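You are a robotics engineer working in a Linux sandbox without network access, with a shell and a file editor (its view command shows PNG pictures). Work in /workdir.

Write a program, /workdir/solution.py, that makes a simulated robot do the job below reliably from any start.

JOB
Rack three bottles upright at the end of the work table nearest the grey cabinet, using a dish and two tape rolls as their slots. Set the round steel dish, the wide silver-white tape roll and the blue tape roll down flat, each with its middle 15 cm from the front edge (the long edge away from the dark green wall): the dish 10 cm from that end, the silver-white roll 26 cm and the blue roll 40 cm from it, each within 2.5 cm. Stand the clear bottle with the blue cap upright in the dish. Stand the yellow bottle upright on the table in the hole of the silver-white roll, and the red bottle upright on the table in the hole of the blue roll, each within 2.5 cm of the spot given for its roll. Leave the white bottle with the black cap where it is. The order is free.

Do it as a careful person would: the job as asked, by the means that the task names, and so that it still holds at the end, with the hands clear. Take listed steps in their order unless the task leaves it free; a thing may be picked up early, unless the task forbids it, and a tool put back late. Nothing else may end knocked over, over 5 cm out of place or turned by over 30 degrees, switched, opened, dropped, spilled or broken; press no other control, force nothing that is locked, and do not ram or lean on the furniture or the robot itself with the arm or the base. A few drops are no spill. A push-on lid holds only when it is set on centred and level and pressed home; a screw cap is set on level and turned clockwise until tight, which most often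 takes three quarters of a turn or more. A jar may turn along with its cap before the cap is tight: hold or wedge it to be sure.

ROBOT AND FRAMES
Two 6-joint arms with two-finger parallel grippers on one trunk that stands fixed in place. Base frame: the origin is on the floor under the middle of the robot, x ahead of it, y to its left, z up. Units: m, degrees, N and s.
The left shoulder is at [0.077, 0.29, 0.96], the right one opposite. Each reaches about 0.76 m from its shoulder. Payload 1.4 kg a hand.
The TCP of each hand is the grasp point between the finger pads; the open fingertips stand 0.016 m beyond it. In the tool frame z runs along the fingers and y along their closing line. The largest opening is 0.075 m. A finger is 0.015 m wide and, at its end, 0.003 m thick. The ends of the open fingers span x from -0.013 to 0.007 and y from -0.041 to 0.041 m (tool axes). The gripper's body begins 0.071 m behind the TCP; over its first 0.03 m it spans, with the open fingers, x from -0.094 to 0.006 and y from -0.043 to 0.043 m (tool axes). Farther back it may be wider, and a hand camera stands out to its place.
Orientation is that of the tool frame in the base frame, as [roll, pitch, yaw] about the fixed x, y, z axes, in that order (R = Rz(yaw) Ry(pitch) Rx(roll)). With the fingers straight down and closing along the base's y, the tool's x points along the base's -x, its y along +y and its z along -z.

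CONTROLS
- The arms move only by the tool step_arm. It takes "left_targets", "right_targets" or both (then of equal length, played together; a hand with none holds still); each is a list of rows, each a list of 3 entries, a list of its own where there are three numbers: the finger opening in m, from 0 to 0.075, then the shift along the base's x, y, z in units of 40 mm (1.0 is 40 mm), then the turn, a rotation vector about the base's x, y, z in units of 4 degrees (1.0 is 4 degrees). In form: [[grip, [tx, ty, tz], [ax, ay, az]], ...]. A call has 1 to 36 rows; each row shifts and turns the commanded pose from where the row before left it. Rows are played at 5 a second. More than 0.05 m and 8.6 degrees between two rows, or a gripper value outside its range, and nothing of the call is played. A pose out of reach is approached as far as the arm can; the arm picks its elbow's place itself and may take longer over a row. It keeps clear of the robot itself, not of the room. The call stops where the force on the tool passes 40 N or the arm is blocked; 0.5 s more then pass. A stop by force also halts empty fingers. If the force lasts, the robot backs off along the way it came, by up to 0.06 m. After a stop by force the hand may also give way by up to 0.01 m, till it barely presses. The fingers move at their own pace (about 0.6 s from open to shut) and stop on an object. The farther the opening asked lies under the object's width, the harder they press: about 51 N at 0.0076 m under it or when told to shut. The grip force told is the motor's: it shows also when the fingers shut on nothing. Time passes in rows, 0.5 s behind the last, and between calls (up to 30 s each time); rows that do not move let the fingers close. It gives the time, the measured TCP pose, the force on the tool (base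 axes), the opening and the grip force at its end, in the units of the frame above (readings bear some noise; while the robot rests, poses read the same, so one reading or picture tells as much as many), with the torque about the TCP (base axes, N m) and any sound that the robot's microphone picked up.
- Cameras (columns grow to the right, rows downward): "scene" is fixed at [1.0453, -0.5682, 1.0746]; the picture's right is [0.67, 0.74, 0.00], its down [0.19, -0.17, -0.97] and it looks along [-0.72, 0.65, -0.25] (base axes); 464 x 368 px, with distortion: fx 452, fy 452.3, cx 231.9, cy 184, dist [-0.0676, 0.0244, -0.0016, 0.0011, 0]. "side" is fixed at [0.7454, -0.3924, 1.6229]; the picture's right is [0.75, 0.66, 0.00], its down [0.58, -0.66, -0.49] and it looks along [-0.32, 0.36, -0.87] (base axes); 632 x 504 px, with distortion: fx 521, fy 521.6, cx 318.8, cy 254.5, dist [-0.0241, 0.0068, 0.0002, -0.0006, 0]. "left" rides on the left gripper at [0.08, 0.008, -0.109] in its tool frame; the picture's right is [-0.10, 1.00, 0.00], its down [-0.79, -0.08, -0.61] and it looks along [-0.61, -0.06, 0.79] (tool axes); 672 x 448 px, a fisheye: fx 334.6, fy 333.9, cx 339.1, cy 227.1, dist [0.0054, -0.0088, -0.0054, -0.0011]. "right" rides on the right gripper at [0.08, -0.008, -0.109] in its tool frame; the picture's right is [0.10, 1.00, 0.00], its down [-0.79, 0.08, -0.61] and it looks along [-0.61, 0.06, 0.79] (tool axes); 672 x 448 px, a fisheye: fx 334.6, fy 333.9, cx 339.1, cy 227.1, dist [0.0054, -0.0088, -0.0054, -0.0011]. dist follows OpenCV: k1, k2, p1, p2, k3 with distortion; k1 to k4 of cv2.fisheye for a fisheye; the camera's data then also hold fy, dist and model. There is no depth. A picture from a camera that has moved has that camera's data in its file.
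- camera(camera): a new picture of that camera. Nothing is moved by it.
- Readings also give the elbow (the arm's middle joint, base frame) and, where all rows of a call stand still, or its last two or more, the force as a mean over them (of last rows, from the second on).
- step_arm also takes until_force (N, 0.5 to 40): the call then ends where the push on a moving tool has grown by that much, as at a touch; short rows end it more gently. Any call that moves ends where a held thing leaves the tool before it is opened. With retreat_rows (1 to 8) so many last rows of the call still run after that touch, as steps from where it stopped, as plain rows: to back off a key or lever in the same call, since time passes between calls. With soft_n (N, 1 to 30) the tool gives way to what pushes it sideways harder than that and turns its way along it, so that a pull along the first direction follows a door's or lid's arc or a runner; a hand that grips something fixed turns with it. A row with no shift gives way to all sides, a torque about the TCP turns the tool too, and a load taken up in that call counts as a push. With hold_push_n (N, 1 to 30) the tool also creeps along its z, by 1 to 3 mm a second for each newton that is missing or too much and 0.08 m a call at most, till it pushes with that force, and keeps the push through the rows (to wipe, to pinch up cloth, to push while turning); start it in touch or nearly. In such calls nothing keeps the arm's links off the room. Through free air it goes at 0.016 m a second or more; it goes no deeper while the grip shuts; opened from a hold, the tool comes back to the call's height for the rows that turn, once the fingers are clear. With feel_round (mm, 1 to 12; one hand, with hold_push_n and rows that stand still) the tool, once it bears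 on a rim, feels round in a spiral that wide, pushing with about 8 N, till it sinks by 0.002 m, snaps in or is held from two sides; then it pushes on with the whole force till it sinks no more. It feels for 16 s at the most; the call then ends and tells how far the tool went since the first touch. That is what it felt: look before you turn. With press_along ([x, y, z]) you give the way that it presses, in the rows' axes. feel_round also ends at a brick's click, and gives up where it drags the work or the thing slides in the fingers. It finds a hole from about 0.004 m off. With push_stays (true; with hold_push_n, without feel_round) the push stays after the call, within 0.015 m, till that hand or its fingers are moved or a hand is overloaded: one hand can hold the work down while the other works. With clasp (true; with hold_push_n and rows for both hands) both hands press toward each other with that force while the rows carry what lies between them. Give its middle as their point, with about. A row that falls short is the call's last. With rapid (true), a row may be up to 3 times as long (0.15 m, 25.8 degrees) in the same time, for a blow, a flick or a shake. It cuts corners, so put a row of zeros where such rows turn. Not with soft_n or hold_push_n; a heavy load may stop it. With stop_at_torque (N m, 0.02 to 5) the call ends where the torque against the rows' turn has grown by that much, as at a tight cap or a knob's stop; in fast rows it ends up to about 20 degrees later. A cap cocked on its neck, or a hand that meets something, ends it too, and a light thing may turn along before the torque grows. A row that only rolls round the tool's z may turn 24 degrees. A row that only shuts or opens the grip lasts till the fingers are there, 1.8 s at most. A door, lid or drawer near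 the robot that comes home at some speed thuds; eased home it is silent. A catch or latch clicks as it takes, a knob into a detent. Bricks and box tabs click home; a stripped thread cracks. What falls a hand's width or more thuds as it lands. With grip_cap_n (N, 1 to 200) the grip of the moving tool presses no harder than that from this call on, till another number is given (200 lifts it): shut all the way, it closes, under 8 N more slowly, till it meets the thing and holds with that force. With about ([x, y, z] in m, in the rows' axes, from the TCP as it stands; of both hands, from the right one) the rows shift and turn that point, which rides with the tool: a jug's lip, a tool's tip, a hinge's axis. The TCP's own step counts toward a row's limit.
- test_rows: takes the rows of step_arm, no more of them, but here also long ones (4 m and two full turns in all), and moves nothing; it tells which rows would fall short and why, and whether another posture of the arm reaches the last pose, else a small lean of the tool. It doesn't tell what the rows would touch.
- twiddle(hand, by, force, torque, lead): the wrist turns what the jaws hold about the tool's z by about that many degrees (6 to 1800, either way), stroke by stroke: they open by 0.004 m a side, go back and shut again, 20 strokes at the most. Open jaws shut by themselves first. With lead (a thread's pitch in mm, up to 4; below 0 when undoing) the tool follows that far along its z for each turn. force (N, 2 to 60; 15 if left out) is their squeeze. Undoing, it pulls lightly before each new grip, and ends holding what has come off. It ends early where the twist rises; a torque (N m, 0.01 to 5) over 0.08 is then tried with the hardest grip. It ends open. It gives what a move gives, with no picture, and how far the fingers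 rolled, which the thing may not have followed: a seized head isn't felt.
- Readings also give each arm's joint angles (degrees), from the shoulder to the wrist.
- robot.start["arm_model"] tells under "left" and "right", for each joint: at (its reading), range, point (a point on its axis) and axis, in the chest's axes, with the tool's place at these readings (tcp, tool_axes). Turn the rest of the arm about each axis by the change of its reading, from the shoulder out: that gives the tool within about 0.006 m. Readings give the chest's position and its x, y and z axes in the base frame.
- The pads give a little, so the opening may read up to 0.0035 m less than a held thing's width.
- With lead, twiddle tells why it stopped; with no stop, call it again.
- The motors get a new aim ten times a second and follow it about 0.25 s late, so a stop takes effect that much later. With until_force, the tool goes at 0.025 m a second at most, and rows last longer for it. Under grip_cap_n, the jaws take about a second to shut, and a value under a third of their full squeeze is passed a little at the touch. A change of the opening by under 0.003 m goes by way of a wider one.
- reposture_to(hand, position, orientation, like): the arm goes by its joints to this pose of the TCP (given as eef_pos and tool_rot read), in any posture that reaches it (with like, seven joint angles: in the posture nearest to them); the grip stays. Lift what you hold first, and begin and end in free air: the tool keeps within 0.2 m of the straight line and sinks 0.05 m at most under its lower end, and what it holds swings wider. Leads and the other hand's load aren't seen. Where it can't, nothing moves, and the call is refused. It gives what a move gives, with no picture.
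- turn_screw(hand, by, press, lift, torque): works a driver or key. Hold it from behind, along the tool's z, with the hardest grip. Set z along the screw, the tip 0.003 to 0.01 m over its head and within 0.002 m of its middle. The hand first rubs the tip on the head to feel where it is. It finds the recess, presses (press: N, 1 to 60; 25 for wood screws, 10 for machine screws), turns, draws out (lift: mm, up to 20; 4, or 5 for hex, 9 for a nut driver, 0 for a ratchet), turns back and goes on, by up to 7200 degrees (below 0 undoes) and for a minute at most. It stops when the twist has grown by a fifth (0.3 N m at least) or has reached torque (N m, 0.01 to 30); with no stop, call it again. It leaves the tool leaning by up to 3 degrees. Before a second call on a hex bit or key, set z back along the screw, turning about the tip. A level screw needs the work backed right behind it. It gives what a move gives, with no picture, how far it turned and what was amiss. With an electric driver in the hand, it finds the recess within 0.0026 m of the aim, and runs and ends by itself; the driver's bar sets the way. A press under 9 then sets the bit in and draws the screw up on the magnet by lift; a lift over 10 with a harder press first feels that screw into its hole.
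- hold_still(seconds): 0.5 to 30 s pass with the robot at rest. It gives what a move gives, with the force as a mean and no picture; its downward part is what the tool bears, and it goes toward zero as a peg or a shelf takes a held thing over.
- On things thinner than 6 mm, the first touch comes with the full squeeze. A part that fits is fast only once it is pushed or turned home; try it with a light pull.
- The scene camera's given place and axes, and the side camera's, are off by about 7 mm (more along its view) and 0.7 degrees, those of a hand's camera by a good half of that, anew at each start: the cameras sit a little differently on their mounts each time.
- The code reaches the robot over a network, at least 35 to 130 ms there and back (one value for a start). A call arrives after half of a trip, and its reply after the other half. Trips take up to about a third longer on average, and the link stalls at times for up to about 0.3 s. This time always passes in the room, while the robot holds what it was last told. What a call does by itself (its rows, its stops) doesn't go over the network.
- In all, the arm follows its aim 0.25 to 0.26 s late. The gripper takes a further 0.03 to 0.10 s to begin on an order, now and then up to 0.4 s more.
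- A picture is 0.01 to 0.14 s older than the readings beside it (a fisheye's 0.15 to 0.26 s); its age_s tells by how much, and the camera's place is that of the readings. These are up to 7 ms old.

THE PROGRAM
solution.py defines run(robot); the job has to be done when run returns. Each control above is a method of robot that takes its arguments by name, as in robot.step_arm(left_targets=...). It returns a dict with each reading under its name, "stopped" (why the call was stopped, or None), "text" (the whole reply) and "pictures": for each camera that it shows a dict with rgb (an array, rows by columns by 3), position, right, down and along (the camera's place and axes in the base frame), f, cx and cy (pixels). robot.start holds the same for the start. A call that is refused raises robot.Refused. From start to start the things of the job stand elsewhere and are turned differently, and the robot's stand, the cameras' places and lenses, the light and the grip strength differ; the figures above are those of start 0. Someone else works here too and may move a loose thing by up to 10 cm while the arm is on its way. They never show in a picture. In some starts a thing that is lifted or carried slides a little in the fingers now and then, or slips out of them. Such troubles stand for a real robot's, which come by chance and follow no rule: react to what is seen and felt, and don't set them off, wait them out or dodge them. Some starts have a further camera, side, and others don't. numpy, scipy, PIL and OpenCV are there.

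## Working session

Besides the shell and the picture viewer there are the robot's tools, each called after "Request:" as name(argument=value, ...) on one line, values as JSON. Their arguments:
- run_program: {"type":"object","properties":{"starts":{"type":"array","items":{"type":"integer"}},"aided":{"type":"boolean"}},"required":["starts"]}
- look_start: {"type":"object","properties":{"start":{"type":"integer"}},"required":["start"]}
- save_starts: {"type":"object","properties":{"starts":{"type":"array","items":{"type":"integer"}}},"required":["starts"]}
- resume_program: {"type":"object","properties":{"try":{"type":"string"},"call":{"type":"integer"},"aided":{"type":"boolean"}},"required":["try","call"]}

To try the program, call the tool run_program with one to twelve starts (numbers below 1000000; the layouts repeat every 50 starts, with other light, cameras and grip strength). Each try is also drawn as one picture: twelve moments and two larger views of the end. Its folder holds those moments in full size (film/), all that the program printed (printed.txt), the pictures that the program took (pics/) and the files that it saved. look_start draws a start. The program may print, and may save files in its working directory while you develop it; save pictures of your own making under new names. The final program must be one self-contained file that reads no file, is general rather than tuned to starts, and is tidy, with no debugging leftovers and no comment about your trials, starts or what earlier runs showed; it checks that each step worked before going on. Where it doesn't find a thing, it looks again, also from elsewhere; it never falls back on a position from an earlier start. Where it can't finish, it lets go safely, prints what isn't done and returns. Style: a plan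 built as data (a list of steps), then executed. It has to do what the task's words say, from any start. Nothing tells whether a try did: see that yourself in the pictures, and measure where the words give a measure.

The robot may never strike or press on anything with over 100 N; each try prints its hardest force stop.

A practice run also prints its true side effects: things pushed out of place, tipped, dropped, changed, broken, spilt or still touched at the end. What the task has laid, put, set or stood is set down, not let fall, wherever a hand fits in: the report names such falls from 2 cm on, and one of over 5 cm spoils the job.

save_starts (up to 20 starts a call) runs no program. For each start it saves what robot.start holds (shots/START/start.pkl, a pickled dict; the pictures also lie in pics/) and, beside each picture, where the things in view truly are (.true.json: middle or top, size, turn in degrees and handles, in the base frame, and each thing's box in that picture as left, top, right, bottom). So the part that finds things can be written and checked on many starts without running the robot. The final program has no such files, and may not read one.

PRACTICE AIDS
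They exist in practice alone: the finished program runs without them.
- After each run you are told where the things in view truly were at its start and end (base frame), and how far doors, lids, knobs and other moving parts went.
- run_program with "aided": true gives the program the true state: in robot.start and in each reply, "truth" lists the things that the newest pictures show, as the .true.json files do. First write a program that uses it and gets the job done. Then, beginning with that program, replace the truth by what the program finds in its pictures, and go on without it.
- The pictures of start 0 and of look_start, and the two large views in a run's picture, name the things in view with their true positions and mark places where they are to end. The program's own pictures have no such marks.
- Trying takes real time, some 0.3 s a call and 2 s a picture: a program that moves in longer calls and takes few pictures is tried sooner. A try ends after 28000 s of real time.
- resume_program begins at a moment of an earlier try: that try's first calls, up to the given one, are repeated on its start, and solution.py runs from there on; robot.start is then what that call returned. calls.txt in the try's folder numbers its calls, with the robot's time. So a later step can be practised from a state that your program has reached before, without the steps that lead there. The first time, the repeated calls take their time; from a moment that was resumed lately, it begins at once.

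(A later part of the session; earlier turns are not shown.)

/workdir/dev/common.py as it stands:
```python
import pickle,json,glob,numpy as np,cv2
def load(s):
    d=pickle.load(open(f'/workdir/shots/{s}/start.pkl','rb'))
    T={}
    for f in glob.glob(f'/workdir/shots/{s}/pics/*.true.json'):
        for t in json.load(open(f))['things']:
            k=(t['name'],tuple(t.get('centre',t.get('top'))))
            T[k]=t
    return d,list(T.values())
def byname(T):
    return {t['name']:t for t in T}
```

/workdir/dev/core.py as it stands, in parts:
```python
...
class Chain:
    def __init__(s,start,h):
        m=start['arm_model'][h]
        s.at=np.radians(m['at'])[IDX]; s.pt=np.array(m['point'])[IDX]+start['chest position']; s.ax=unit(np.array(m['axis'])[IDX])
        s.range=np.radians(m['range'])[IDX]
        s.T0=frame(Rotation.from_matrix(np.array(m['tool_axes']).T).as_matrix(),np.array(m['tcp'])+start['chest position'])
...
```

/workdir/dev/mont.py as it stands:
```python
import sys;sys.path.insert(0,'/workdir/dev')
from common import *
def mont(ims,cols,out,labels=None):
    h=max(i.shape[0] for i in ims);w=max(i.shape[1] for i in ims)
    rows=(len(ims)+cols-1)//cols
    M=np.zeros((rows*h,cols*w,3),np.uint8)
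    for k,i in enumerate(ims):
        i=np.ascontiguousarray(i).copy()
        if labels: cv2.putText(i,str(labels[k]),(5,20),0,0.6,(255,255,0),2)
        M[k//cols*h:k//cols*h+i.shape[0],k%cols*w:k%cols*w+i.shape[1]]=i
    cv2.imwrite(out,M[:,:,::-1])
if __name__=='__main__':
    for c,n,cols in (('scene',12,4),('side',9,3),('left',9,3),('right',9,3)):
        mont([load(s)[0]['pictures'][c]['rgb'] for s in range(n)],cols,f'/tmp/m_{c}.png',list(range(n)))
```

View /tmp/m.png

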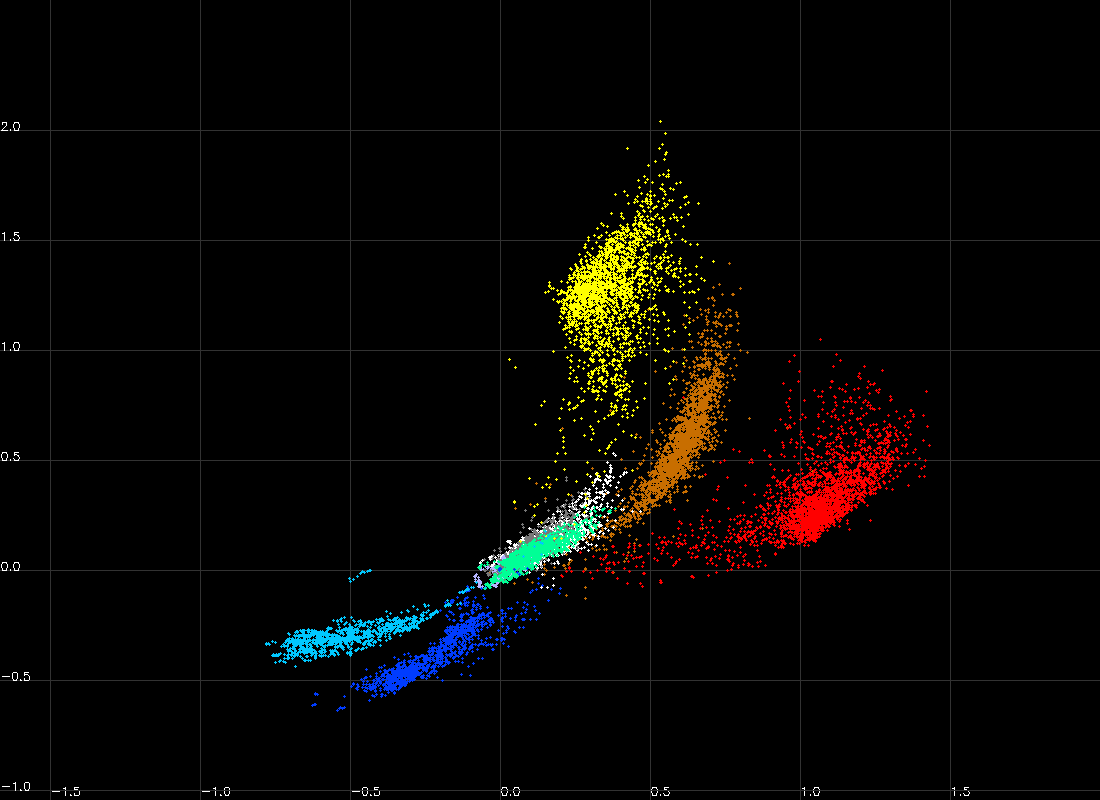

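```bash
cd /workdir; mkdir -p src; cat > src/a_head.py <<'E'
"""Rack three bottles in a dish and two tape rolls at the cabinet end of the work table.

Seeing:   outlines of the things, the table and the fingers are fitted to every picture; one
          Kalman filter holds their places together with the errors of cameras and joints.
Planning: the job is a list of Steps (thing, hand, spot), ordered for reach and clearance.
Doing:    every stage of a step is checked by eye or by feel; after a surprise the hand is
          made safe, the table is surveyed and the rest of the list is planned again.
"""
import itertools
from collections import namedtuple

import cv2
import numpy as np
from numpy.linalg import inv, norm
from scipy.spatial.transform import Rotation

DEG = np.pi / 180
X, Y, Z = np.eye(3)
FINGERS_DOWN = np.diag([-1.0, 1.0, -1.0])
HANDS = ("left", "right")

TABLE_HEIGHT = 0.76
TABLE_BOARD = 0.03
FROM_FRONT = 0.15
FROM_END = {"dish": 0.10, "silver roll": 0.26, "blue roll": 0.40}
SLOT_OF = {"clear bottle": "dish", "yellow bottle": "silver roll", "red bottle": "blue roll"}
JOB = (*FROM_END, *SLOT_OF)


class Upset(Exception):
    """Something is not as the running step expects it."""


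# ---------------------------------------------------------------- geometry

def unit(v):
    return v / (norm(v, axis=-1, keepdims=True) + 1e-12)


def ramp(value, zero, one):
    return np.clip((value - zero) / (one - zero), 0, 1)


def xyz(x, y, z):
    return np.stack(np.broadcast_arrays(x, y, z), -1).astype(float)


def turn(vector):
    """Rotation matrices of rotation vectors."""
    vector = np.array(vector, float)
    return Rotation.from_rotvec(vector.reshape(-1, 3)).as_matrix().reshape(vector.shape + (3,))


def turn_between(a, b):
    """Rotation vectors, in base axes, that take poses a to poses b."""
    return Rotation.from_matrix(b[..., :3, :3] @ np.swapaxes(a[..., :3, :3], -1, -2)).as_rotvec()


def frame(axes, origin):
    axes, origin = np.asarray(axes, float), np.asarray(origin, float)
    pose = np.zeros(np.broadcast_shapes(axes.shape[:-2], origin.shape[:-1]) + (4, 4))
    pose[..., :3, :3], pose[..., :3, 3], pose[..., 3, 3] = axes, origin, 1
    return pose


def shift(vector):
    return frame(np.eye(3), vector)


def swing(vector, pivot):
    """The motion that turns by a rotation vector about a point."""
    return frame(turn(vector), pivot) @ shift(-np.asarray(pivot))


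def frame_of_axes(axes, origin):
    return frame(Rotation.from_matrix(np.transpose(axes)).as_matrix(), origin)


def rotate(pose, vectors):
    return vectors @ np.swapaxes(pose[..., :3, :3], -1, -2)


def carry(pose, points):
    return rotate(pose, points) + pose[..., None, :3, 3]


def local(pose, point):
    """A point in the frames of poses."""
    return np.einsum("...ji,...j->...i", pose[..., :3, :3], point - pose[..., :3, 3])


def apart(a, b):
    """Level distance between the origins of two poses."""
    return norm(a[..., :2, 3] - b[..., :2, 3], axis=-1)


def circle(count):
    angle = np.arange(count) * 2 * np.pi / count
    return xyz(np.cos(angle), np.sin(angle), 0)


def along_line(corners, spacing):
    """Points on a polyline and its direction at each."""
    points, directions = [], []
    for a, b in zip(np.array(corners, float), np.array(corners, float)[1:]):
        count = max(2, int(norm(b - a) / spacing))
        points += [a + (b - a) * (k + 0.5) / count for k in range(count)]
        directions += [unit(b - a)] * count
    return np.array(points), np.array(directions)


# ---------------------------------------------------------------- what the things look like

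GREY, DARK, BLUE, YELLOW, RED = range(5)
SPACING = 0.005


class Shape:
    """A solid of revolution that stands on its origin.

    profile: (radius, height) up its outside; rings: radii of further edges on its top;
    paint: (radius, height, rise of the normal in degrees, colour) of bands on its surface;
    hole, floor: radius and height of the hollow that takes a bottle.
    """

    def __init__(self, profile, paint, rings=(), hole=0.0, floor=0.0):
        self.profile = np.array(profile)
        self.radius, self.height = self.profile.max(0)
        self.hole, self.floor = hole, floor
        steps = np.diff(self.profile, axis=0)
        normals = np.vstack([[0, -1], unit(steps[:, ::-1] * [1, -1]), [0, 1]])
        corners = [(r, z, a, b) for (r, z), a, b in zip(profile, normals, normals[1:]) if b[1] > a[1]]
        corners += [(r, self.height, normals[-1], normals[-1]) for r in rings]
        self.rim, self.rim_way, self.below, self.above = np.swapaxes(
            [(r * e + z * Z, np.cross(Z, e), a[0] * e + a[1] * Z, b[0] * e + b[1] * Z)
             for r, z, a, b in corners for e in circle(max(20, int(2 * np.pi * r / SPACING)))], 0, 1)
        self.flank = np.array(
            [(*point, *way, side) for a, b in zip(profile, profile[1:]) if b[1] - a[1] > SPACING
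             for point, way in zip(*along_line([a, b], SPACING)) for side in (-1, 1)]).T
        self.spots = np.array([r * e + z * Z for r, z, _, _ in paint for e in circle(20)])
        self.facing = np.array([np.cos(a * DEG) * e + np.sin(a * DEG) * Z
                                for _, _, a, _ in paint for e in circle(20)])
        self.colours = np.repeat([band[3] for band in paint], 20)
        self.shell = np.array([self.radius_at(z) * e + z * Z for e in circle(20 if hole else 8)
                               for z in np.linspace(0, self.height, 2 if hole else 5)])

    def radius_at(self, height):
        return np.interp(height, self.profile[:, 1], self.profile[:, 0])

    def outline(self, eye):
        """Edge points, their directions and whether they show, for eyes in the shape's frame."""
        sight = eye[..., None, :] - self.rim
        below, above = (sight * self.below).sum(-1) > 0, (sight * self.above).sum(-1) > 0
        rim_shows = np.where(self.rim[:, 2] >= self.height, below | above, below ^ above)
        r, z, dr, dz, side = self.flank
        cosine = (r + dr / dz * (eye[..., 2:] - z)) / (np.hypot(eye[..., :1], eye[..., 1:2]) + 1e-9)
        angle = np.arctan2(eye[..., 1:2], eye[..., :1]) + side * np.arccos(cosine.clip(-1, 1))
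        c, s = np.cos(angle), np.sin(angle)
        return (np.concatenate([self.rim + 0 * sight, xyz(r * c, r * s, z)], -2),
                np.concatenate([self.rim_way + 0 * sight, xyz(dr * c, dr * s, dz)], -2),
                np.concatenate([rim_shows, abs(cosine) < 1], -1))

    def spots_show(self, eye):
        return (unit(eye[..., None, :] - self.spots) * self.facing).sum(-1) > 0.25

    def hides(self, points, eye, margin):
        """Whether the shape, grown by margin, lies between the eye and each point."""
        sight = eye - points
        nearest = ((self.height / 2 * Z - points) * sight).sum(-1) / (sight * sight).sum(-1)
        miss = norm(points + nearest.clip(0, 1)[..., None] * sight - self.height / 2 * Z, axis=-1)
        hidden = miss < np.hypot(self.radius, self.height / 2) + 0.005
        points, sight = points[hidden], sight[hidden]
        levels = np.linspace(self.profile[0, 1], self.height + max(margin, 0), 20)
        part = (levels - points[:, 2:]) / (sight[:, 2:] + 1e-9)
        reach = np.hypot(points[:, :1] + part * sight[:, :1], points[:, 1:2] + part * sight[:, 1:2])
        inside = (reach < self.radius_at(levels) + margin) & (reach >= self.hole - margin) & (part > 0.01)
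        hidden[hidden] = inside.any(-1)
        return hidden

    def distance(self, points):
        """Rough distance of points from the shape, below zero inside it."""
        r, z = np.hypot(points[..., 0], points[..., 1]), points[..., 2]
        if self.hole:
            blocks = [(np.maximum(r - self.radius, self.hole - r), z - self.height)]
        else:
            blocks = [(r - radius, np.maximum(z - top, -z)) for radius, top in self.profile[[3, 4, -1]]]
        return np.min([np.where((a > 0) & (b > 0), np.hypot(a, b), np.maximum(a, b)) for a, b in blocks], 0)


def small_bottle(colour):
    profile = [(0.019, 0), (0.022, 0.003), (0.022, 0.094), (0.0212, 0.099), (0.018, 0.105),
               (0.012, 0.111), (0.012, 0.131)]
    paint = [(0.022, 0.012, 0, colour), (0.022, 0.083, 0, colour), (0.022, 0.091, 0, colour),
             (0.0195, 0.102, 30, colour), (0.012, 0.122, 0, DARK)]
    return Shape(profile, paint)


SHAPES = {
    "blue roll": Shape([(0.0562, 0), (0.0562, 0.0247)], rings=(0.038, 0.041), hole=0.038,
                       paint=[(0.046, 0.0247, 90, BLUE), (0.052, 0.0247, 90, BLUE), (0.0562, 0.014, 0, BLUE)]),
    "yellow bottle": small_bottle(YELLOW),
    "red bottle": small_bottle(RED),
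    "clear bottle": Shape([(0.0285, 0), (0.032, 0.004), (0.032, 0.108), (0.0302, 0.116), (0.0222, 0.132),
                           (0.0132, 0.148), (0.015, 0.152), (0.015, 0.171)],
                          paint=[(0.032, 0.04, 0, GREY), (0.032, 0.08, 0, GREY), (0.026, 0.124, 28, GREY),
                                 (0.015, 0.163, 0, BLUE), (0.009, 0.171, 90, BLUE)]),
    "white bottle": small_bottle(GREY),
    "silver roll": Shape([(0.0577, 0), (0.0577, 0.048)], rings=(0.0378,), hole=0.038,
                         paint=[(0.046, 0.048, 90, GREY), (0.053, 0.048, 90, GREY)]),
    "dish": Shape([(0.0635, 0.011), (0.0752, 0.041)], hole=0.064, floor=0.014,
                  paint=[(0.035, 0.041, 90, GREY), (0.06, 0.041, 90, GREY)]),
}

# Edges of the table in its own frame: origin at the corner, x across it, y off the cabinet end.
FRONT_EDGE = along_line([(0, -0.01, -0.001), (0, -1.0, -0.001)], 0.01)
FRONT_UNDERSIDE = along_line([(0, -0.01, -TABLE_BOARD), (0, -1.0, -TABLE_BOARD)], 0.01)
END_EDGE = along_line([(0.01, 0, -0.001), (0.7, 0, -0.001)], 0.008)

# A finger in the tool frame, y counted from its pad: the edges that its camera sees, and its hull.
FINGER_EDGES = (
    [(0.007, 0.0036, 0.0084), (0.007, 0.0072, -0.012), (0.007, 0.0138, -0.0283),
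     (0.007, 0.0211, -0.0456), (0.007, 0.0239, -0.0537)],
    [(-0.0147, 0.0007, 0.0074), (-0.0202, 0.0007, 0.0002), (-0.0396, 0.0007, -0.0303)],
    [(0.0067, 0.0008, 0.0149), (0.0067, 0.0014, 0.0149), (0.0067, 0.002, 0.0149)])
FINGER_HULL = np.array(
    [(0.007, 0, 0.016), (0.007, 0.003, 0.016), (-0.011, 0, 0.016), (-0.011, 0.003, 0.016),
     (0.007, 0.025, -0.054), (-0.058, 0, -0.054), (0.007, 0, -0.072), (0.007, 0.027, -0.072)])
PALM_HULL = np.array(list(itertools.product((-0.094, 0.008), (-0.05, 0.05), (-0.06, -0.13))))


def beside_pad(points, gap, side):
    return (np.array(points) + gap / 2 * Y) * [1, side, 1]


def gripper_balls(gap):
    """Balls (x, y, z, radius in the tool frame) that cover fingers, palm, camera and wrist."""
    finger = np.array(
        [(0.003, 0.001, 0.012, 0.004), (-0.008, 0.001, 0.012, 0.004), (0.002, 0.002, -0.001, 0.005),
         (-0.015, 0.002, -0.001, 0.005), (0, 0.004, -0.016, 0.007), (-0.022, 0.004, -0.016, 0.007),
         (-0.002, 0.008, -0.032, 0.01), (-0.03, 0.008, -0.032, 0.01), (-0.004, 0.013, -0.048, 0.012)]
        + [(x, 0.013, -0.06, 0.014) for x in (-0.004, -0.024, -0.044, -0.064, -0.084)])
    rest = [(x, y, -0.072, 0.016) for x in (-0.008, -0.044, -0.08) for y in (-0.036, -0.012, 0.012, 0.036)]
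    rest += [(0.088, 0, -0.12, 0.024), (0.055, 0, -0.12, 0.012), (0.03, 0, -0.12, 0.012),
             (0.005, 0, -0.12, 0.012), (-0.048, 0, -0.11, 0.04), (-0.044, 0, -0.19, 0.075)]
    fingers = [np.c_[beside_pad(finger[:, :3], gap, side), finger[:, 3]] for side in (-1, 1)]
    return np.vstack(fingers + [rest])


E
cat > src/b_arm.py <<'E'
# ---------------------------------------------------------------- arms

class Arm:
    """Kinematics and latest readings of one arm."""

    MARGIN = np.array([4, 4, 9, 2.5, 4, 4]) * DEG

    def __init__(self, hand, start):
        model, real = start["arm_model"][hand], [0, 1, 3, 4, 5, 6]
        chest = np.array(start["chest position"])
        self.hand = hand
        self.zero = np.radians(model["at"])[real]
        self.low, self.high = np.radians(model["range"])[real].T
        self.points = np.array(model["point"])[real] + chest
        self.axes = unit(np.array(model["axis"])[real])
        self.home = frame_of_axes(model["tool_axes"], model["tcp"] + chest)

        # Restate the chain pointing ahead, with the three wrist axes square to each other.
        square = np.array([0, 20, 80, 80, 90, 0]) * DEG
        links = self.links(square)
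        self.points = carry(links, self.points[:, None])[:, 0]
        self.axes = rotate(links, self.axes[:, None])[:, 0]
        self.home, self.zero = links[-1] @ self.home, square
        self.wrist = self.points[5] + self.axes[5] * (self.axes[5] @ (self.points[4] - self.points[5]))
        self.read(start)
        self.aim = self.tool(self.joints)
        self.grip = 0.075

    def read(self, reply):
        axes = Rotation.from_euler("xyz", reply[self.hand + "_tool_rot"], degrees=True).as_matrix()
        self.joints = self.solve(frame(axes, reply[self.hand + "_eef_pos"]))
        self.gap = reply[self.hand + "_finger_gap"]

    def links(self, joints):
        """The motion of each link from where it is at the zero posture."""
        motions = swing((joints - self.zero)[..., None] * self.axes, self.points)
        return np.array(list(itertools.accumulate(np.moveaxis(motions, -3, 0), np.matmul)))

    def tool(self, joints):
        return self.links(joints)[-1] @ self.home

    def solve(self, tool):
        """Joint angles for tool poses; the elbow leaves its range where a pose is too far."""
        def in_plane(point):
            return point[0] - self.points[0, 0] + 1j * point[2]

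        wrist = carry(tool, local(self.home, self.wrist)[None])[..., 0, :] - self.points[0] * [1, 1, 0]
        heading = np.arctan2(wrist[..., 1], wrist[..., 0])
        basis = np.array([self.axes[3], self.axes[4], np.cross(self.axes[3], self.axes[4])])
        m = basis @ turn(-heading[..., None] * Z) @ tool[..., :3, :3] @ self.home[:3, :3].T @ basis.T
        pitch = np.arctan2(-m[..., 1, 2], m[..., 2, 2])
        sideways = np.arcsin(m[..., 0, 2].clip(-1, 1))
        roll = np.arctan2(-m[..., 0, 1], m[..., 0, 0]) * np.sign(basis[2] @ self.axes[5])
        shoulder, elbow, cuff = map(in_plane, self.points[1:4])
        upper, fore = elbow - shoulder, cuff - elbow
        span = (np.hypot(wrist[..., 0], wrist[..., 1]) + 1j * wrist[..., 2] - shoulder
                - (in_plane(self.wrist) - cuff) * np.exp(-1j * pitch))
        cosine = (abs(span) ** 2 - abs(upper) ** 2 - abs(fore) ** 2) / (2 * abs(upper * fore))
        bend = np.angle(fore / upper) + np.arccos(np.clip(cosine, -1, 1))
        lean = np.angle((upper + fore * np.exp(-1j * bend)) / span)
        return self.zero + np.stack(
            [heading * np.sign(self.axes[0, 2]), lean, bend, pitch - lean - bend, sideways, roll], -1)

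    def slack(self, joints):
        """The least angle that any joint has left before its margin."""
        return (np.minimum(joints - self.low, self.high - joints) - self.MARGIN).min(-1)


E
cat > src/c_see.py <<'E'
# ---------------------------------------------------------------- pictures

class View:
    """One picture: its lens, and maps of its edges and colours."""

    WAYS = 12

    def __init__(self, camera, picture):
        self.camera, self.lens = camera, picture
        rgb = cv2.GaussianBlur(np.asarray(picture["rgb"], np.float32), (0, 0), 0.8)
        self.covered = np.zeros(rgb.shape[:2], np.uint8)
        lab = cv2.cvtColor(rgb / 255, cv2.COLOR_RGB2Lab)
        self.du = cv2.Sobel(lab, cv2.CV_32F, 1, 0, scale=1 / 8)
        self.dv = cv2.Sobel(lab, cv2.CV_32F, 0, 1, scale=1 / 8)
        uu, vv, uv = (cv2.GaussianBlur(np.einsum("ijk,ijk->ij", a, b), (0, 0), 1.2)
                      for a, b in ((self.du, self.du), (self.dv, self.dv), (self.du, self.dv)))
        contrast = np.hypot(uu - vv, 2 * uv) + 1e-6
        strength = contrast / (contrast + 4) * (contrast / (uu + vv + 1e-5)) ** 2
        self.edges = []
        for angle in np.arange(self.WAYS, dtype=np.float32) * 2 * np.pi / self.WAYS:
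            agree = np.maximum(0, (np.cos(angle) * (uu - vv) + np.sin(angle) * 2 * uv) / contrast)
            self.edges.append(strength * agree * agree * agree)
        self.spread = {}

        red, green, blue = np.moveaxis(np.log(rgb + 8), -1, 0)
        a, b = red - green, green - blue
        self.warmth = a + b
        self.paint = np.stack([
            ramp(np.hypot(a - 0.12, b - 0.1), 0.45, 0.3) * ramp(lab[..., 0], 14, 22),
            ramp(lab[..., 0], 42, 28),
            ramp(a + 2 * b, -0.1, -0.3),
            ramp(b - 2 * a, -0.2, 0.1) * ramp(b, 0.4, 0.65),
            ramp(a - 0.6 * b, 0.4, 0.55)], -1)

    def pixels(self, points):
        """Where points, given in the camera's frame, are in the picture."""
        lens, k = self.lens, self.lens.get("dist", np.zeros(5))
        x, y, z = np.moveaxis(points, -1, 0)
        if lens.get("model") == "fisheye":
            r = np.hypot(x, y) + 1e-12
            angle = np.minimum(np.arctan2(r, z), 1.45)
            s = angle * angle
            scale = angle * (1 + s * (k[0] + s * (k[1] + s * (k[2] + s * k[3])))) / r
            u, v = x * scale, y * scale
        else:
            z = np.maximum(z, 0.5 * np.hypot(x, y) + 1e-6)
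            x, y = x / z, y / z
            s = x * x + y * y
            scale = 1 + s * (k[0] + s * (k[1] + s * k[4]))
            u = x * scale + 2 * k[2] * x * y + k[3] * (s + 2 * x * x)
            v = y * scale + 2 * k[3] * x * y + k[2] * (s + 2 * y * y)
        return np.stack([lens["f"] * u + lens["cx"], lens.get("fy", lens["f"]) * v + lens["cy"]], -1)

    def strokes(self, points, directions):
        """Pixels of edge points and the normals of the edges there."""
        at = self.pixels(points)
        way = unit(self.pixels(points + 1e-4 * directions) - at)
        return at, way[..., ::-1] * [1, -1]

    def index(self, at):
        rows, columns = self.covered.shape
        at = np.rint(at).astype(int)
        return at[..., 1].clip(0, rows - 1), at[..., 0].clip(0, columns - 1)

    def cover(self, hulls, margin):
        """Mask the picture's border and these convex bodies, given in the camera's frame."""
        mask = np.zeros_like(self.covered)
        part = np.linspace(0, 1, 5)[:, None, None, None]
        for hull in hulls:
            points = (hull[:, None] * part + hull * (1 - part)).reshape(-1, 3)
            points = points[points[:, 2] > 0.005]
            if len(points) > 2:
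                cv2.fillConvexPoly(mask, cv2.convexHull(np.rint(self.pixels(points)).astype(np.int32)), 1)
        mask = cv2.dilate(mask, np.ones((2 * margin + 1,) * 2, np.uint8))
        mask[:3] = mask[-3:] = mask[:, :3] = mask[:, -3:] = 1
        if self.lens.get("model") == "fisheye":
            v, u = np.indices(mask.shape)
            mask[np.hypot(u - self.lens["cx"], v - self.lens["cy"]) > 0.99 * self.lens["f"]] = 1
        self.covered = mask

    def open_at(self, at):
        return self.covered[self.index(at)] == 0

    def painted(self, at, colours):
        return self.paint[(*self.index(at), colours)]

    def edge_near(self, at, normals, radius):
        """How clear an edge with this normal lies within radius pixels, from 0 to 1."""
        if radius not in self.spread:
            disc = cv2.getStructuringElement(cv2.MORPH_ELLIPSE, (2 * radius + 1,) * 2)
            self.spread[radius] = np.array(
                [cv2.GaussianBlur(cv2.dilate(e, disc), (0, 0), 0.3 + radius / 2) for e in self.edges])
        way = np.rint(np.arctan2(normals[..., 1], normals[..., 0]) * self.WAYS / np.pi).astype(int)
        return self.spread[radius][(way % self.WAYS, *self.index(at))]

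    def snap(self, at, normals, reach):
        """Distance along each normal to the likeliest edge, and how clear that edge is."""
        steps = np.arange(-int(5 * reach + 4), int(5 * reach + 4) + 1) / 2
        probe = (at[:, None] + steps[:, None] * normals[:, None]).astype(np.float32)
        du, dv = (cv2.remap(d, probe, None, cv2.INTER_LINEAR) for d in (self.du, self.dv))
        nu, nv = normals.T[..., None, None]
        across, along = ((du * nu + dv * nv) ** 2).sum(-1), ((du * nv - dv * nu) ** 2).sum(-1)
        slope = cv2.GaussianBlur(np.sqrt(across), (5, 1), 1.0)
        before, here, after = slope[:, :-2], slope[:, 1:-1], slope[:, 2:]
        clear = (across / (across + 2) * (across / (across + along + 1e-9)) ** 4)[:, 1:-1]
        clear = clear * (here > before) * (here >= after)
        offset = steps[1:-1] + ((before - after) / np.minimum(before - 2 * here + after, -1e-6)).clip(-1, 1) / 4
        best = np.arange(len(at)), (clear * np.sqrt(here) * np.exp(-(offset / (reach + 0.5)) ** 2 / 2)).argmax(1)
        return offset[best], clear[best]


def camera_pose(picture):
    return frame_of_axes([picture["right"], picture["down"], picture["along"]], picture["position"])


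def mean_where(values, chosen):
    return (values * chosen).sum(-1) / np.maximum(chosen.sum(-1), 1)


# ---------------------------------------------------------------- where everything is

Sighting = namedtuple("Sighting", "share match")    # part of the outline in view; how well it fits


class Scene:
    """Places of the things, the table and the cameras, and the errors of the joint readings.

    The filter's state is a small motion (shift, turn) of each body in the frame that it is fixed
    in, and for each arm a lasting offset and a passing play of its six joints.
    """

    OFFSET = np.array([0.6, 0.6, 0.6, 2.6, 2.2, 2.4]) * DEG
    PLAY = np.array([0.2, 0.25, 0.3, 0.7, 0.6, 0.5]) * DEG
    FOUND, DOUBTED, GONE = 0.5, 0.45, 0.2

    def __init__(self, arms, pictures):
        self.arms = arms
        self.cameras = list(pictures)
        self.random = np.random.default_rng(0)
        names = ["table", *SHAPES, *pictures, *itertools.product(HANDS, ("offset", "play"))]
        self.part = {name: slice(6 * k, 6 * k + 6) for k, name in enumerate(names)}
        self.size = 6 * len(names)
        self.covariance = np.zeros((self.size, self.size))
        self.pose, self.holder, self.error, self.mount = {}, {}, {}, {}
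        self.missing, self.sightings, self.calibrated = set(SHAPES), {}, set()
        for camera, picture in pictures.items():
            if camera in HANDS:
                self.mount[camera] = inv(arms[camera].tool(arms[camera].joints)) @ camera_pose(picture)
                self.put(camera, self.mount[camera], np.diag([0.0045] * 3 + [0.3 * DEG] * 3), camera)
                for kind, spread in (("offset", self.OFFSET), ("play", self.PLAY)):
                    self.error[camera, kind] = np.zeros(6)
                    self.loosen((camera, kind), np.diag(spread))
            else:
                self.put(camera, camera_pose(picture), np.diag([0.006] * 3 + [0.5 * DEG] * 3))

    # -- state

    def loosen(self, name, spread, keep=1.0):
        part = self.part[name]
        self.covariance[part] *= keep
        self.covariance[:, part] *= keep
        self.covariance[part, part] += spread @ spread.T

    def put(self, name, pose, spread, holder=None):
        self.pose[name], self.holder[name] = pose, holder
        self.loosen(name, spread, keep=0.0)
        self.missing.discard(name)

    def lay(self, name, pose, spread):
        lying = pose[2, 2] < 0.5
        self.put(name, pose, np.diag([spread, spread, 0, 0, 0, 8 * DEG * lying]))

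    def sway(self, name, slide, tilt):
        """Spread of a held thing that may slide along the pads and tilt about the grasp point."""
        spread = np.diag([slide, 0.3 * slide, slide, 0.7 * tilt, tilt, 0.7 * tilt])
        spread[:3, 3:] = np.cross(spread[3:, 3:], self.pose[name][:3, 3]).T
        return spread

    def take(self, name, hand):
        self.put(name, inv(self.tool(hand)) @ self.pose[name], np.zeros((6, 6)), hand)
        self.loosen(name, self.sway(name, 0.004, 4 * DEG) + np.diag([0, 0.003, 0, 0, 0, 0]))

    def release(self, name):
        self.lay(name, self.standing(name, self.place(name)[:2, 3]), 0.006)

    def load(self, hand):
        return next((name for name in SHAPES if self.holder.get(name) == hand), None)

    def known(self):
        return [name for name in SHAPES if name not in self.missing]

    def layout(self):
        """Poses of the things on the table, as last seen."""
        return {name: self.pose[name] for name in SHAPES if name in self.pose and not self.holder[name]}

    def standing(self, name, spots):
        """Upright poses of a thing at these spots, on the table or on the floor of the dish."""
        height = TABLE_HEIGHT
        if not SHAPES[name].hole and "dish" in self.layout():
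            height = height + SHAPES["dish"].floor * (norm(spots - self.pose["dish"][:2, 3], axis=-1) < 0.05)
        return shift(xyz(spots[..., 0], spots[..., 1], height))

    def joint_error(self, hand, change=None):
        keys = (hand, "offset"), (hand, "play")
        return sum(self.error[key] + (0 if change is None else change[self.part[key]]) for key in keys)

    def tool(self, hand, change=None):
        """Where the tool truly is."""
        return self.arms[hand].tool(self.arms[hand].joints + self.joint_error(hand, change))

    def changed(self, name, change):
        if change is None:
            return self.pose[name]
        motion = change[self.part[name]]
        return frame(turn(motion[3:]) @ self.pose[name][:3, :3], self.pose[name][:3, 3] + motion[:3])

    def place(self, name, change=None):
        """A body's pose in the base frame."""
        pose = self.changed(name, change)
        return self.tool(self.holder[name], change) @ pose if self.holder[name] else pose

    def commit(self, change, covariance):
        self.pose = {name: self.changed(name, change) for name in self.pose}
        self.error = {key: value + change[self.part[key]] for key, value in self.error.items()}
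        self.covariance = covariance

    def twists(self, name, hand, change):
        """How a body, or a bare hand, moves (velocity at the origin, turn) with each number of the state."""
        twists, axes = np.zeros((self.size, 6)), np.eye(3)
        if hand:
            arm = self.arms[hand]
            links = arm.links(arm.joints + self.joint_error(hand, change))
            hinges, ways = carry(links, arm.points[:, None])[:, 0], rotate(links, arm.axes[:, None])[:, 0]
            twists[self.part[hand, "offset"]] = twists[self.part[hand, "play"]] = np.c_[np.cross(hinges, ways), ways]
            axes = (links[-1] @ arm.home)[:3, :3].T
        if name in self.pose:
            origin = self.place(name, change)[:3, 3]
            twists[self.part[name]] = np.block([[axes, 0 * axes], [np.cross(origin, axes), axes]])
        return twists

    # -- what a picture should show

    def cover_robot(self, view):
        to_camera, hulls = inv(self.place(view.camera)), []
        cube = np.array(list(itertools.product((-1, 1), repeat=3)))
        for hand, arm in self.arms.items():
            tool = self.tool(hand)
            parts = [beside_pad(FINGER_HULL, arm.gap, side) for side in (-1, 1)] + [PALM_HULL]
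            if hand != view.camera:
                parts = [(part[:, None] + 0.008 * cube[::3]).reshape(-1, 3) for part in parts[:2]]
                parts += [cube * [0.06, 0.075, 0.025] + [-0.044, 0, -0.068],
                          cube * [0.07, 0.025, 0.02] + [0.04, 0, -0.12]]
                joints = carry(arm.links(arm.joints), arm.points[:, None])[:, 0]
                spine = np.vstack([joints[1:], carry(tool, np.array([[-0.044, 0, -0.11]]))])
                hulls += [np.vstack([a + 0.04 * cube, b + 0.04 * cube]) for a, b in zip(spine, spine[1:])]
            hulls += [carry(tool, part) for part in parts]
        view.cover([carry(to_camera, hull) for hull in hulls], 4)

    def unhidden(self, name, points, eye, places):
        """Whether points of a body are clear of the things at these places, itself included."""
        clear = np.ones(points.shape[:-1], bool)
        for other, pose in places.items():
            margin = -0.001 if other == name else 0.002
            clear &= ~SHAPES[other].hides(carry(inv(pose), points), local(pose, eye), margin)
        return clear

    def drawing(self, view, name, change):
        """A body's edge points and directions and its paint spots and colours, in the camera's frame.

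        Only what no thing hides is given; last comes the number of edge points before that choice.
        """
        camera = self.place(view.camera, change)
        eye, spots, colours = camera[:3, 3], np.zeros((0, 3)), np.zeros(0, int)
        places = {other: self.place(other, change) for other in self.known()}
        if name in SHAPES:
            shape, pose = SHAPES[name], places[name]
            points, directions, shows = shape.outline(local(pose, eye))
            lines = [(points[shows], directions[shows])]
            shows = shape.spots_show(local(pose, eye))
            spots, colours = shape.spots[shows], shape.colours[shows]
        elif name == "table":
            pose = self.place(name, change)
            lines = [FRONT_EDGE, END_EDGE] + [FRONT_UNDERSIDE] * int(local(pose, eye)[0] < 0)
        else:
            pose, places = self.tool(view.camera, change), {}
            lines = [along_line(beside_pad(edge, self.arms[view.camera].gap, side), 0.003)
                     for edge in FINGER_EDGES for side in (-1, 1)]
        points, directions = map(np.vstack, zip(*lines))
        edge_clear, spot_clear = (self.unhidden(name, carry(pose, p), eye, places) for p in (points, spots))
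        seen = inv(camera) @ pose
        return (carry(seen, points[edge_clear]), rotate(seen, directions[edge_clear]),
                carry(seen, spots[spot_clear]), colours[spot_clear], len(points))

    def flow(self, view, name, points, change):
        """How the pixels of a body's points move with the state: an array [point, 2, state]."""
        camera = self.place(view.camera, change)
        twists = (self.twists(name, self.holder.get(name, view.camera), change)
                  - self.twists(view.camera, self.holder[view.camera], change))
        slopes = (view.pixels(points[:, None] + 1e-5 * camera[:3, :3]) - view.pixels(points)[:, None]) / 1e-5
        slopes = np.swapaxes(slopes, 1, 2)
        return np.concatenate([slopes, np.cross(carry(camera, points)[:, None], slopes)], -1) @ twists.T

    # -- fitting

    def rough_fit(self, view, names, change, rounds):
        """Try random states within the filter's doubt and keep the one that suits the picture best."""
        values, vectors = np.linalg.eigh(self.covariance)
        root = vectors * np.sqrt(values.clip(0))
        for scale, radius in rounds:
            trials = scale * self.random.standard_normal((1500, self.size)) @ root.T
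            trials[0] = 0
            score = np.zeros(len(trials))
            for name in names:
                points, directions, spots, colours, _ = self.drawing(view, name, change)
                points, directions, spots, colours = points[::2], directions[::2], spots[::2], colours[::2]
                at, normals = view.strokes(points, directions)
                at = at + np.moveaxis(self.flow(view, name, points, change) @ trials.T, -1, 0)
                score += ((view.edge_near(at, normals, radius) - 0.4) * view.open_at(at)).sum(-1)
                at = view.pixels(spots) + np.moveaxis(self.flow(view, name, spots, change) @ trials.T, -1, 0)
                score += ((view.painted(at, colours) - 0.5) * view.open_at(at)).sum(-1)
            change = change + trials[score.argmax()]
        return change

    def fine_fit(self, view, names, change, reaches=(4, 3, 2, 1.5, 1, 1)):
        """Pull the outlines onto the picture's edges; gives the change of state and its covariance."""
        covariance = self.covariance
        for reach in reaches:
            rows = []
            for name in names:
                points, directions = self.drawing(view, name, change)[:2]
                at, normals = view.strokes(points, directions)
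                free = view.open_at(at)
                if free.any():
                    offset, clear = view.snap(at[free], normals[free], reach)
                    slopes = np.einsum("pi,pis->ps", normals[free], self.flow(view, name, points[free], change))
                    spacing = SPACING * view.lens["f"] / norm(points[free], axis=1)
                    rows.append((slopes, offset, clear * np.minimum(spacing / 20, 0.3)))
            if not rows:
                return 0 * change, self.covariance
            slopes, offset, trust = map(np.concatenate, zip(*rows))
            wanted = offset + slopes @ change
            for _ in range(3):
                weight = trust / reach ** 2 / (1 + ((wanted - slopes @ change) / reach) ** 2) ** 2
                information = slopes.T @ (slopes * weight[:, None])
                covariance = np.linalg.solve(np.eye(self.size) + self.covariance @ information, self.covariance)
                change = covariance @ (slopes.T @ (weight * wanted))
        return change, (covariance + covariance.T) / 2

    def judge(self, view, name, change):
        points, directions, spots, colours, count = self.drawing(view, name, change)
        at, normals = view.strokes(points, directions)
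        free = view.open_at(at)
        if free.sum() < 12:
            return Sighting(0.0, 0.0)
        offset, clear = view.snap(at[free], normals[free], 1)
        allowed = 0.9 + 0.0004 * view.lens["f"] / norm(points[free], axis=1)
        match = ((abs(offset) < allowed) & (clear > 0.3)).mean()
        at = view.pixels(spots)
        return Sighting(free.sum() / count, match * self.paint_match(view, at, colours, view.open_at(at), 1.0))

    @staticmethod
    def paint_match(view, at, colours, shows, benefit):
        """How well the worst of a thing's colours shows; one out of sight counts as benefit."""
        painted, worst = view.painted(at, colours), 1.0
        for colour in set(colours):
            chosen = shows & (colours == colour)
            share = ((painted * chosen).sum(-1) + 2 * benefit) / (chosen.sum(-1) + 2)
            worst = np.minimum(worst, ramp(share, -0.6 if colour == DARK else 0.05, 0.65))
        return worst

    # -- finding

    def likeness(self, view, name, poses, change, radius):
        """How much the picture looks like the thing at each of these poses."""
        shape, camera = SHAPES[name], self.place(view.camera, change)
        eye, seen = camera[:3, 3], inv(camera) @ poses
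        at = view.pixels(carry(seen, shape.spots))
        shows = shape.spots_show(local(poses, eye)) & view.open_at(at)
        if radius is None:
            return self.paint_match(view, at, shape.colours, shows, 0.2)
        others = {other: self.place(other, change) for other in self.known() if other != name}
        shows &= self.unhidden(name, carry(poses, shape.spots), eye, others)
        paint = self.paint_match(view, at, shape.colours, shows, 0.2)
        points, directions, faces = (part[:, ::2] for part in shape.outline(local(poses, eye)))
        at, normals = view.strokes(carry(seen, points)[faces], rotate(seen, directions)[faces])
        clear = view.open_at(at) & self.unhidden(name, carry(poses, points)[faces], eye, others)
        edges = np.zeros(faces.shape)
        edges[faces] = np.where(clear, view.edge_near(at, normals, radius), 0.3)
        return paint * mean_where(edges, faces)

    def search(self, view, name, change):
        """The upright pose on the table at which the picture looks most like the thing."""
        step = 0.008
        spots = np.stack(np.meshgrid(np.arange(0.2, 0.8, step), np.arange(-0.65, 0.65, step)), -1).reshape(-1, 2)
        poses = self.standing(name, spots)
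        if "table" in self.pose:
            across, off_end, _ = local(self.pose["table"], poses[:, :3, 3]).T
            poses = poses[(across > 0) & (across < 0.4) & (off_end < 0)]
        paint = self.likeness(view, name, poses, change, None)
        poses = poses[np.argsort(-paint)[:min(3000, (paint > 0.35).sum())]]
        if not len(poses):
            return None
        nudges = np.array(list(itertools.product((-1, -0.5, 0, 0.5, 1), repeat=2)))
        for radius, keep in zip((8, 3) if view.camera in HANDS else (3, 1), (12, 3)):
            best = poses[np.argsort(-self.likeness(view, name, poses, change, radius))[:keep]]
            step /= 2
            poses = self.standing(name, (best[:, None, :2, 3] + step * nudges).reshape(-1, 2))
        return poses[self.likeness(view, name, poses, change, 1).argmax()]

    def try_at(self, view, name, pose, change, needed):
        """Believe the thing to be at this pose if the picture bears that out."""
        before = dict(self.pose), dict(self.holder), set(self.missing), self.covariance
        self.covariance = 0 * self.covariance
        self.lay(name, pose, 0.01)
        change = change.copy()
        change[self.part[name]] = 0
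        self.covariance = before[3].copy()
        self.lay(name, pose, 0.03)
        sighting = self.judge(view, name, change)
        if sighting.match > 0.2:
            names = [other for other in self.known() if other == name or self.sightings[other].match > self.GONE]
            fitted = self.fine_fit(view, names + ["table"] * ("table" in self.pose), change, (2, 1.5, 1))[0]
            sighting = self.judge(view, name, fitted)
            if sighting.share > 0.4 and sighting.match > needed:
                self.sightings[name] = sighting
                return fitted
        self.pose, self.holder, self.missing, self.covariance = before
        return None

    def find_table(self, view, change):
        """Look outward from the things for the two lines where the table's wood ends."""
        to_camera = inv(self.place(view.camera, change))
        spots = np.array([self.place(name, change)[:3, 3] for name in self.known()])
        start = xyz(spots[:, 0].min(), spots[:, 1].max(), TABLE_HEIGHT)
        at = view.pixels(carry(to_camera, start + xyz(*np.meshgrid(np.linspace(0, 0.2, 9), np.linspace(-0.3, 0.1, 15)), 0)))
        wood = np.median(view.warmth[view.index(at)])
        corner = start
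        for outward, lengthwise, span, far in ((Y, X, (0.0, 0.3), 0.5), (-X, Y, (-0.6, -0.02), 0.2)):
            distances = np.arange(0.01, far, 0.002)
            lines = corner + distances[:, None, None] * outward + np.linspace(*span, 50)[:, None] * lengthwise
            at, normals = view.strokes(carry(to_camera, lines), rotate(to_camera, lengthwise))
            within, beyond = (view.pixels(carry(to_camera, lines + d * outward)) for d in (-0.012, 0.02))
            shows = view.open_at(at) & view.open_at(within) & view.open_at(beyond)
            within, beyond = view.warmth[view.index(within)], view.warmth[view.index(beyond)]
            votes = view.edge_near(at, normals, 3) * ramp(within - beyond, 0, 0.2) * ramp(within / wood, 0.5, 0.8)
            score = mean_where(votes, shows) * (shows.sum(-1) >= 15)
            if score.max() < 0.3:
                return
            first = np.argmax(score > 0.7 * score.max())
            corner = corner + distances[first + score[first:first + 6].argmax()] * outward
        self.put("table", shift(corner), np.diag([0.02, 0.02, 0, 0, 0, 1.5 * DEG]))

    def calibrate(self, view):
        """Find how a hand's camera sits on its mount from the outline of the fingers."""
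        view.cover([], 0)
        change = self.rough_fit(view, ["fingers"], np.zeros(self.size), ((1.3, 8), (0.6, 3), (0.25, 3)))
        change, covariance = self.fine_fit(view, ["fingers"], change)
        if self.judge(view, "fingers", change).match > 0.7:
            self.commit(change, covariance)
            self.calibrated.add(view.camera)

    def observe(self, camera, picture):
        """Take in one picture; afterwards sightings tells what it showed of each thing."""
        view = View(camera, picture)
        self.sightings = {name: Sighting(0.0, 0.0) for name in (*SHAPES, "table")}
        rounds = ((1.0, 8), (0.5, 3), (0.25, 3))
        if camera in HANDS:
            arm = self.arms[camera]
            arm.joints = arm.solve(camera_pose(picture) @ inv(self.mount[camera]))
            self.error[camera, "play"] *= 0.6
            self.loosen((camera, "play"), 0.8 * np.diag(self.PLAY), keep=0.6)
            if camera not in self.calibrated:
                self.calibrate(view)
                rounds = ((1.6, 8), (1.0, 8), (0.5, 8), (0.25, 3), (0.12, 3))
        self.cover_robot(view)
        load = self.load(camera)
        resting = [name for name in self.known() if not self.holder[name]]
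        for name in resting:
            self.loosen(name, np.diag([0.001, 0.001, 0, 0, 0, 0]))

        names = resting + ["table"] * ("table" in self.pose)
        change = self.best_fit(view, names, names, np.zeros(self.size), rounds)
        if load:
            self.loosen(load, self.sway(load, 0.004, 3 * DEG))
            whole, self.covariance = self.covariance, np.zeros_like(self.covariance)
            self.covariance[self.part[load], self.part[load]] = whole[self.part[load], self.part[load]]
            change[self.part[load]] = self.best_fit(view, [load], [load], 0 * change, ((2.0, 8), *rounds))[self.part[load]]
            self.covariance = whole
        for name in names + [load] * bool(load):
            self.sightings[name] = self.judge(view, name, change)

        anchored = camera not in HANDS or not names or any(self.sightings[n].match > self.FOUND for n in names)
        for name in list(SHAPES) * (2 if self.missing else 1) if anchored else ():
            share, match = self.sightings[name]
            if name in self.missing or (name in resting and share > 0.2 and match < self.DOUBTED):
                pose = self.search(view, name, change)
                fitted = None if pose is None else self.try_at(view, name, pose, change, max(self.FOUND, match + 0.15))
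                if fitted is not None:
                    change = fitted
                elif share > 0.5 and match < self.GONE:
                    self.missing.add(name)
        if "table" not in self.pose and camera in HANDS and anchored and len(self.known()) > 2:
            self.find_table(view, change)

        names = [name for name in self.known() if self.sightings[name].match > self.GONE]
        names += ["table"] * ("table" in self.pose)
        change, covariance = self.fine_fit(view, names, change, (3, 2, 1.5, 1, 1))
        for name in names:
            self.sightings[name] = self.judge(view, name, change)
        if any(sighting.match > self.FOUND for sighting in self.sightings.values()):
            self.commit(change, covariance)

    def best_fit(self, view, names, judged, change, rounds):
        """Fit from the present belief and, unless that is plainly right, from a rough search too."""
        def merit(state):
            sightings = [self.judge(view, name, state) for name in judged]
            return sum(s.share * s.match for s in sightings) / max(sum(s.share for s in sightings), 1e-6)

        fits = [self.fine_fit(view, names, change)[0]]
        if names and merit(fits[0]) < 0.75:
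            fits.append(self.fine_fit(view, names, self.rough_fit(view, names, change, rounds))[0])
        return max(fits, key=merit)


E
cat > dev/p1.py <<'E'
import sys,time;sys.path.insert(0,'/workdir/dev')
from mont import *
exec(''.join(open('/workdir/src/'+f).read() for f in('a_head.py','b_arm.py','c_see.py')))
exec(open('/workdir/dev/dbg.py').read())
np.set_printoptions(suppress=True,linewidth=250,precision=1)
cams=sys.argv[1].split(',');starts=eval(sys.argv[2]);ims=[]
for s in starts:
    S,T=load(s);th,tb=truthmap(T);t=time.time()
    arms={h:Arm(h,S) for h in HANDS};sc=Scene(arms,S['pictures'])
    for c in cams:
        sc.observe(c,S['pictures'][c])
        if len(starts)<4: ims.append(overlay(sc,c,S['pictures'][c]))
    E=np.array([sc.pose[n][:2,3]-th[n][:2] for n in sc.known()]);m=np.median(E,0) if len(E) else np.zeros(2)
    print('%2d %.1fs'%(s,time.time()-t),'common %5.1f %5.1f'%tuple(m*1e3),' '.join('%s %4.0f %.2f|'%(n[:3],norm(sc.pose[n][:2,3]-th[n][:2]-m)*1e3,sc.sightings[n].match) if n in sc.known() else n[:3]+' --------- |' for n in SHAPES),
      ((sc.pose['table'][:2,3]-tb-m)*1e3,'%.2f'%sc.sightings['table'].match) if 'table' in sc.pose else None,''.join(h[0] for h in sc.calibrated))
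if ims: mont(ims,3,'/tmp/m.png')
E
cat > dev/dbg.py <<'E'
NAMES={'steel parts dish':'dish','duct tape':'silver roll','masking tape':'blue roll','distilled water bottle':'clear bottle','guitar polish bottle':'yellow bottle','string cleaner bottle':'red bottle','fret polish bottle':'white bottle'}
def truthmap(T):
    th={NAMES[t['name']]:np.array([*t['centre'][:2],t['foot_top_z'][0]]) for t in T if t['name'] in NAMES}
    c=[t for t in T if t['name']=='work table'][0]['centre']
    return th,np.array((c[0]-0.5,c[1]+0.855))
def overlay(sc,c,pic,label=''):
    v=View(c,pic);sc.cover_robot(v);im=np.array(pic['rgb']).copy()
    cv2.drawContours(im,cv2.findContours(v.covered,cv2.RETR_LIST,cv2.CHAIN_APPROX_NONE)[0],-1,(255,0,255),1)
    for n in sc.known()+['table']*('table' in sc.pose):
        P,D=sc.drawing(v,n,None)[:2];at,nn=v.strokes(P,D);ok=v.open_at(at)
        if not ok.any(): continue
        d,w=v.snap(at[ok],nn[ok],1)
        for (a,b),x,y in zip(at[ok],d,w): cv2.circle(im,(int(round(a)),int(round(b))),1,(0,255,0) if abs(x)<1.5 and y>.3 else (0,140,255),-1)
        cv2.putText(im,'%s %.2f'%(n[:3],sc.sightings[n].match),tuple(np.median(at[ok],0).astype(int).tolist()),0,0.4,(255,255,0),1)
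    cv2.putText(im,label,(5,15),0,0.5,(255,255,0),1)
    return im
E
export OMP_NUM_THREADS=1 OPENBLAS_NUM_THREADS=1; python3 dev/p1.py scene "range(36)"
```

```text
 0 2.3s common  -1.5  -6.1 blu    2 0.86| yel    6 0.70| red    2 0.72| cle    9 0.92| whi    7 0.71| sil    4 0.98| dis    0 0.87| None 
 1 2.2s common   6.2  -3.2 blu    2 0.85| yel    4 0.74| red    5 0.77| cle    5 0.92| whi   12 0.68| sil    0 0.96| dis    4 0.83| None 
 2 2.1s common  -5.7  -3.9 blu    1 0.89| yel    4 0.79| red    0 0.73| cle    2 0.81| whi    1 0.84| sil    1 0.98| dis    1 0.91| None 
 3 2.2s common  12.7  -0.3 blu    2 0.88| yel    4 0.80| red    6 0.82| cle    3 0.83| whi    2 0.79| sil    0 0.97| dis    2 0.91| None 
 4 2.1s common  -8.2 -14.7 blu    2 0.90| yel    2 0.68| red    1 0.86| cle    9 0.77| whi    2 0.73| sil    1 0.95| dis    1 0.81| None 
 5 2.2s common  -1.3  -8.4 blu    1 0.94| yel    7 0.73| red    5 0.63| cle    1 0.88| whi    2 0.70| sil    1 0.97| dis    1 0.88| None 
 6 2.3s common   5.4   0.3 blu    1 0.90| yel    5 0.70| red    2 0.61| cle    6 0.87| whi    1 0.84| sil    0 0.98| dis    1 0.92| None 
 7 2.1s common  -9.9 -11.3 blu    1 0.89| yel    4 0.63| red    4 0.64| cle    5 0.76| whi    4 0.83| sil    0 0.96| dis    1 0.88| None 
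 8 2.1s common  16.3   2.8 blu    3 0.89| yel    3 0.57| red    4 0.89| cle    3 0.96| whi    1 0.83| sil    1 0.96| dis    1 0.90| None 
 9 2.1s common   7.1  -6.3 blu    1 0.85| yel    5 0.68| red    2 0.70| cle    1 0.90| whi    1 0.75| sil    0 0.99| dis    1 0.92| None 
10 2.1s common   7.6  -5.6 blu    1 0.89| yel    8 0.61| red    3 0.65| cle    2 0.92| whi    0 0.89| sil    0 0.98| dis    1 0.86| None 
11 2.3s common  -0.2   5.5 blu    1 0.92| yel    4 0.62| red    3 0.74| cle    0 0.82| whi    1 0.81| sil    2 0.95| dis    1 0.85| None 
12 2.0s common  -0.5 -14.0 blu    2 0.90| yel    4 0.57| red    7 0.59| cle    3 0.76| whi    3 0.73| sil    2 0.95| dis    0 0.89| None 
13 2.0s common   8.8  -0.2 blu    5 0.83| yel    2 0.76| red    0 0.67| cle    3 0.96| whi   12 0.61| sil    2 0.97| dis    4 0.87| None 
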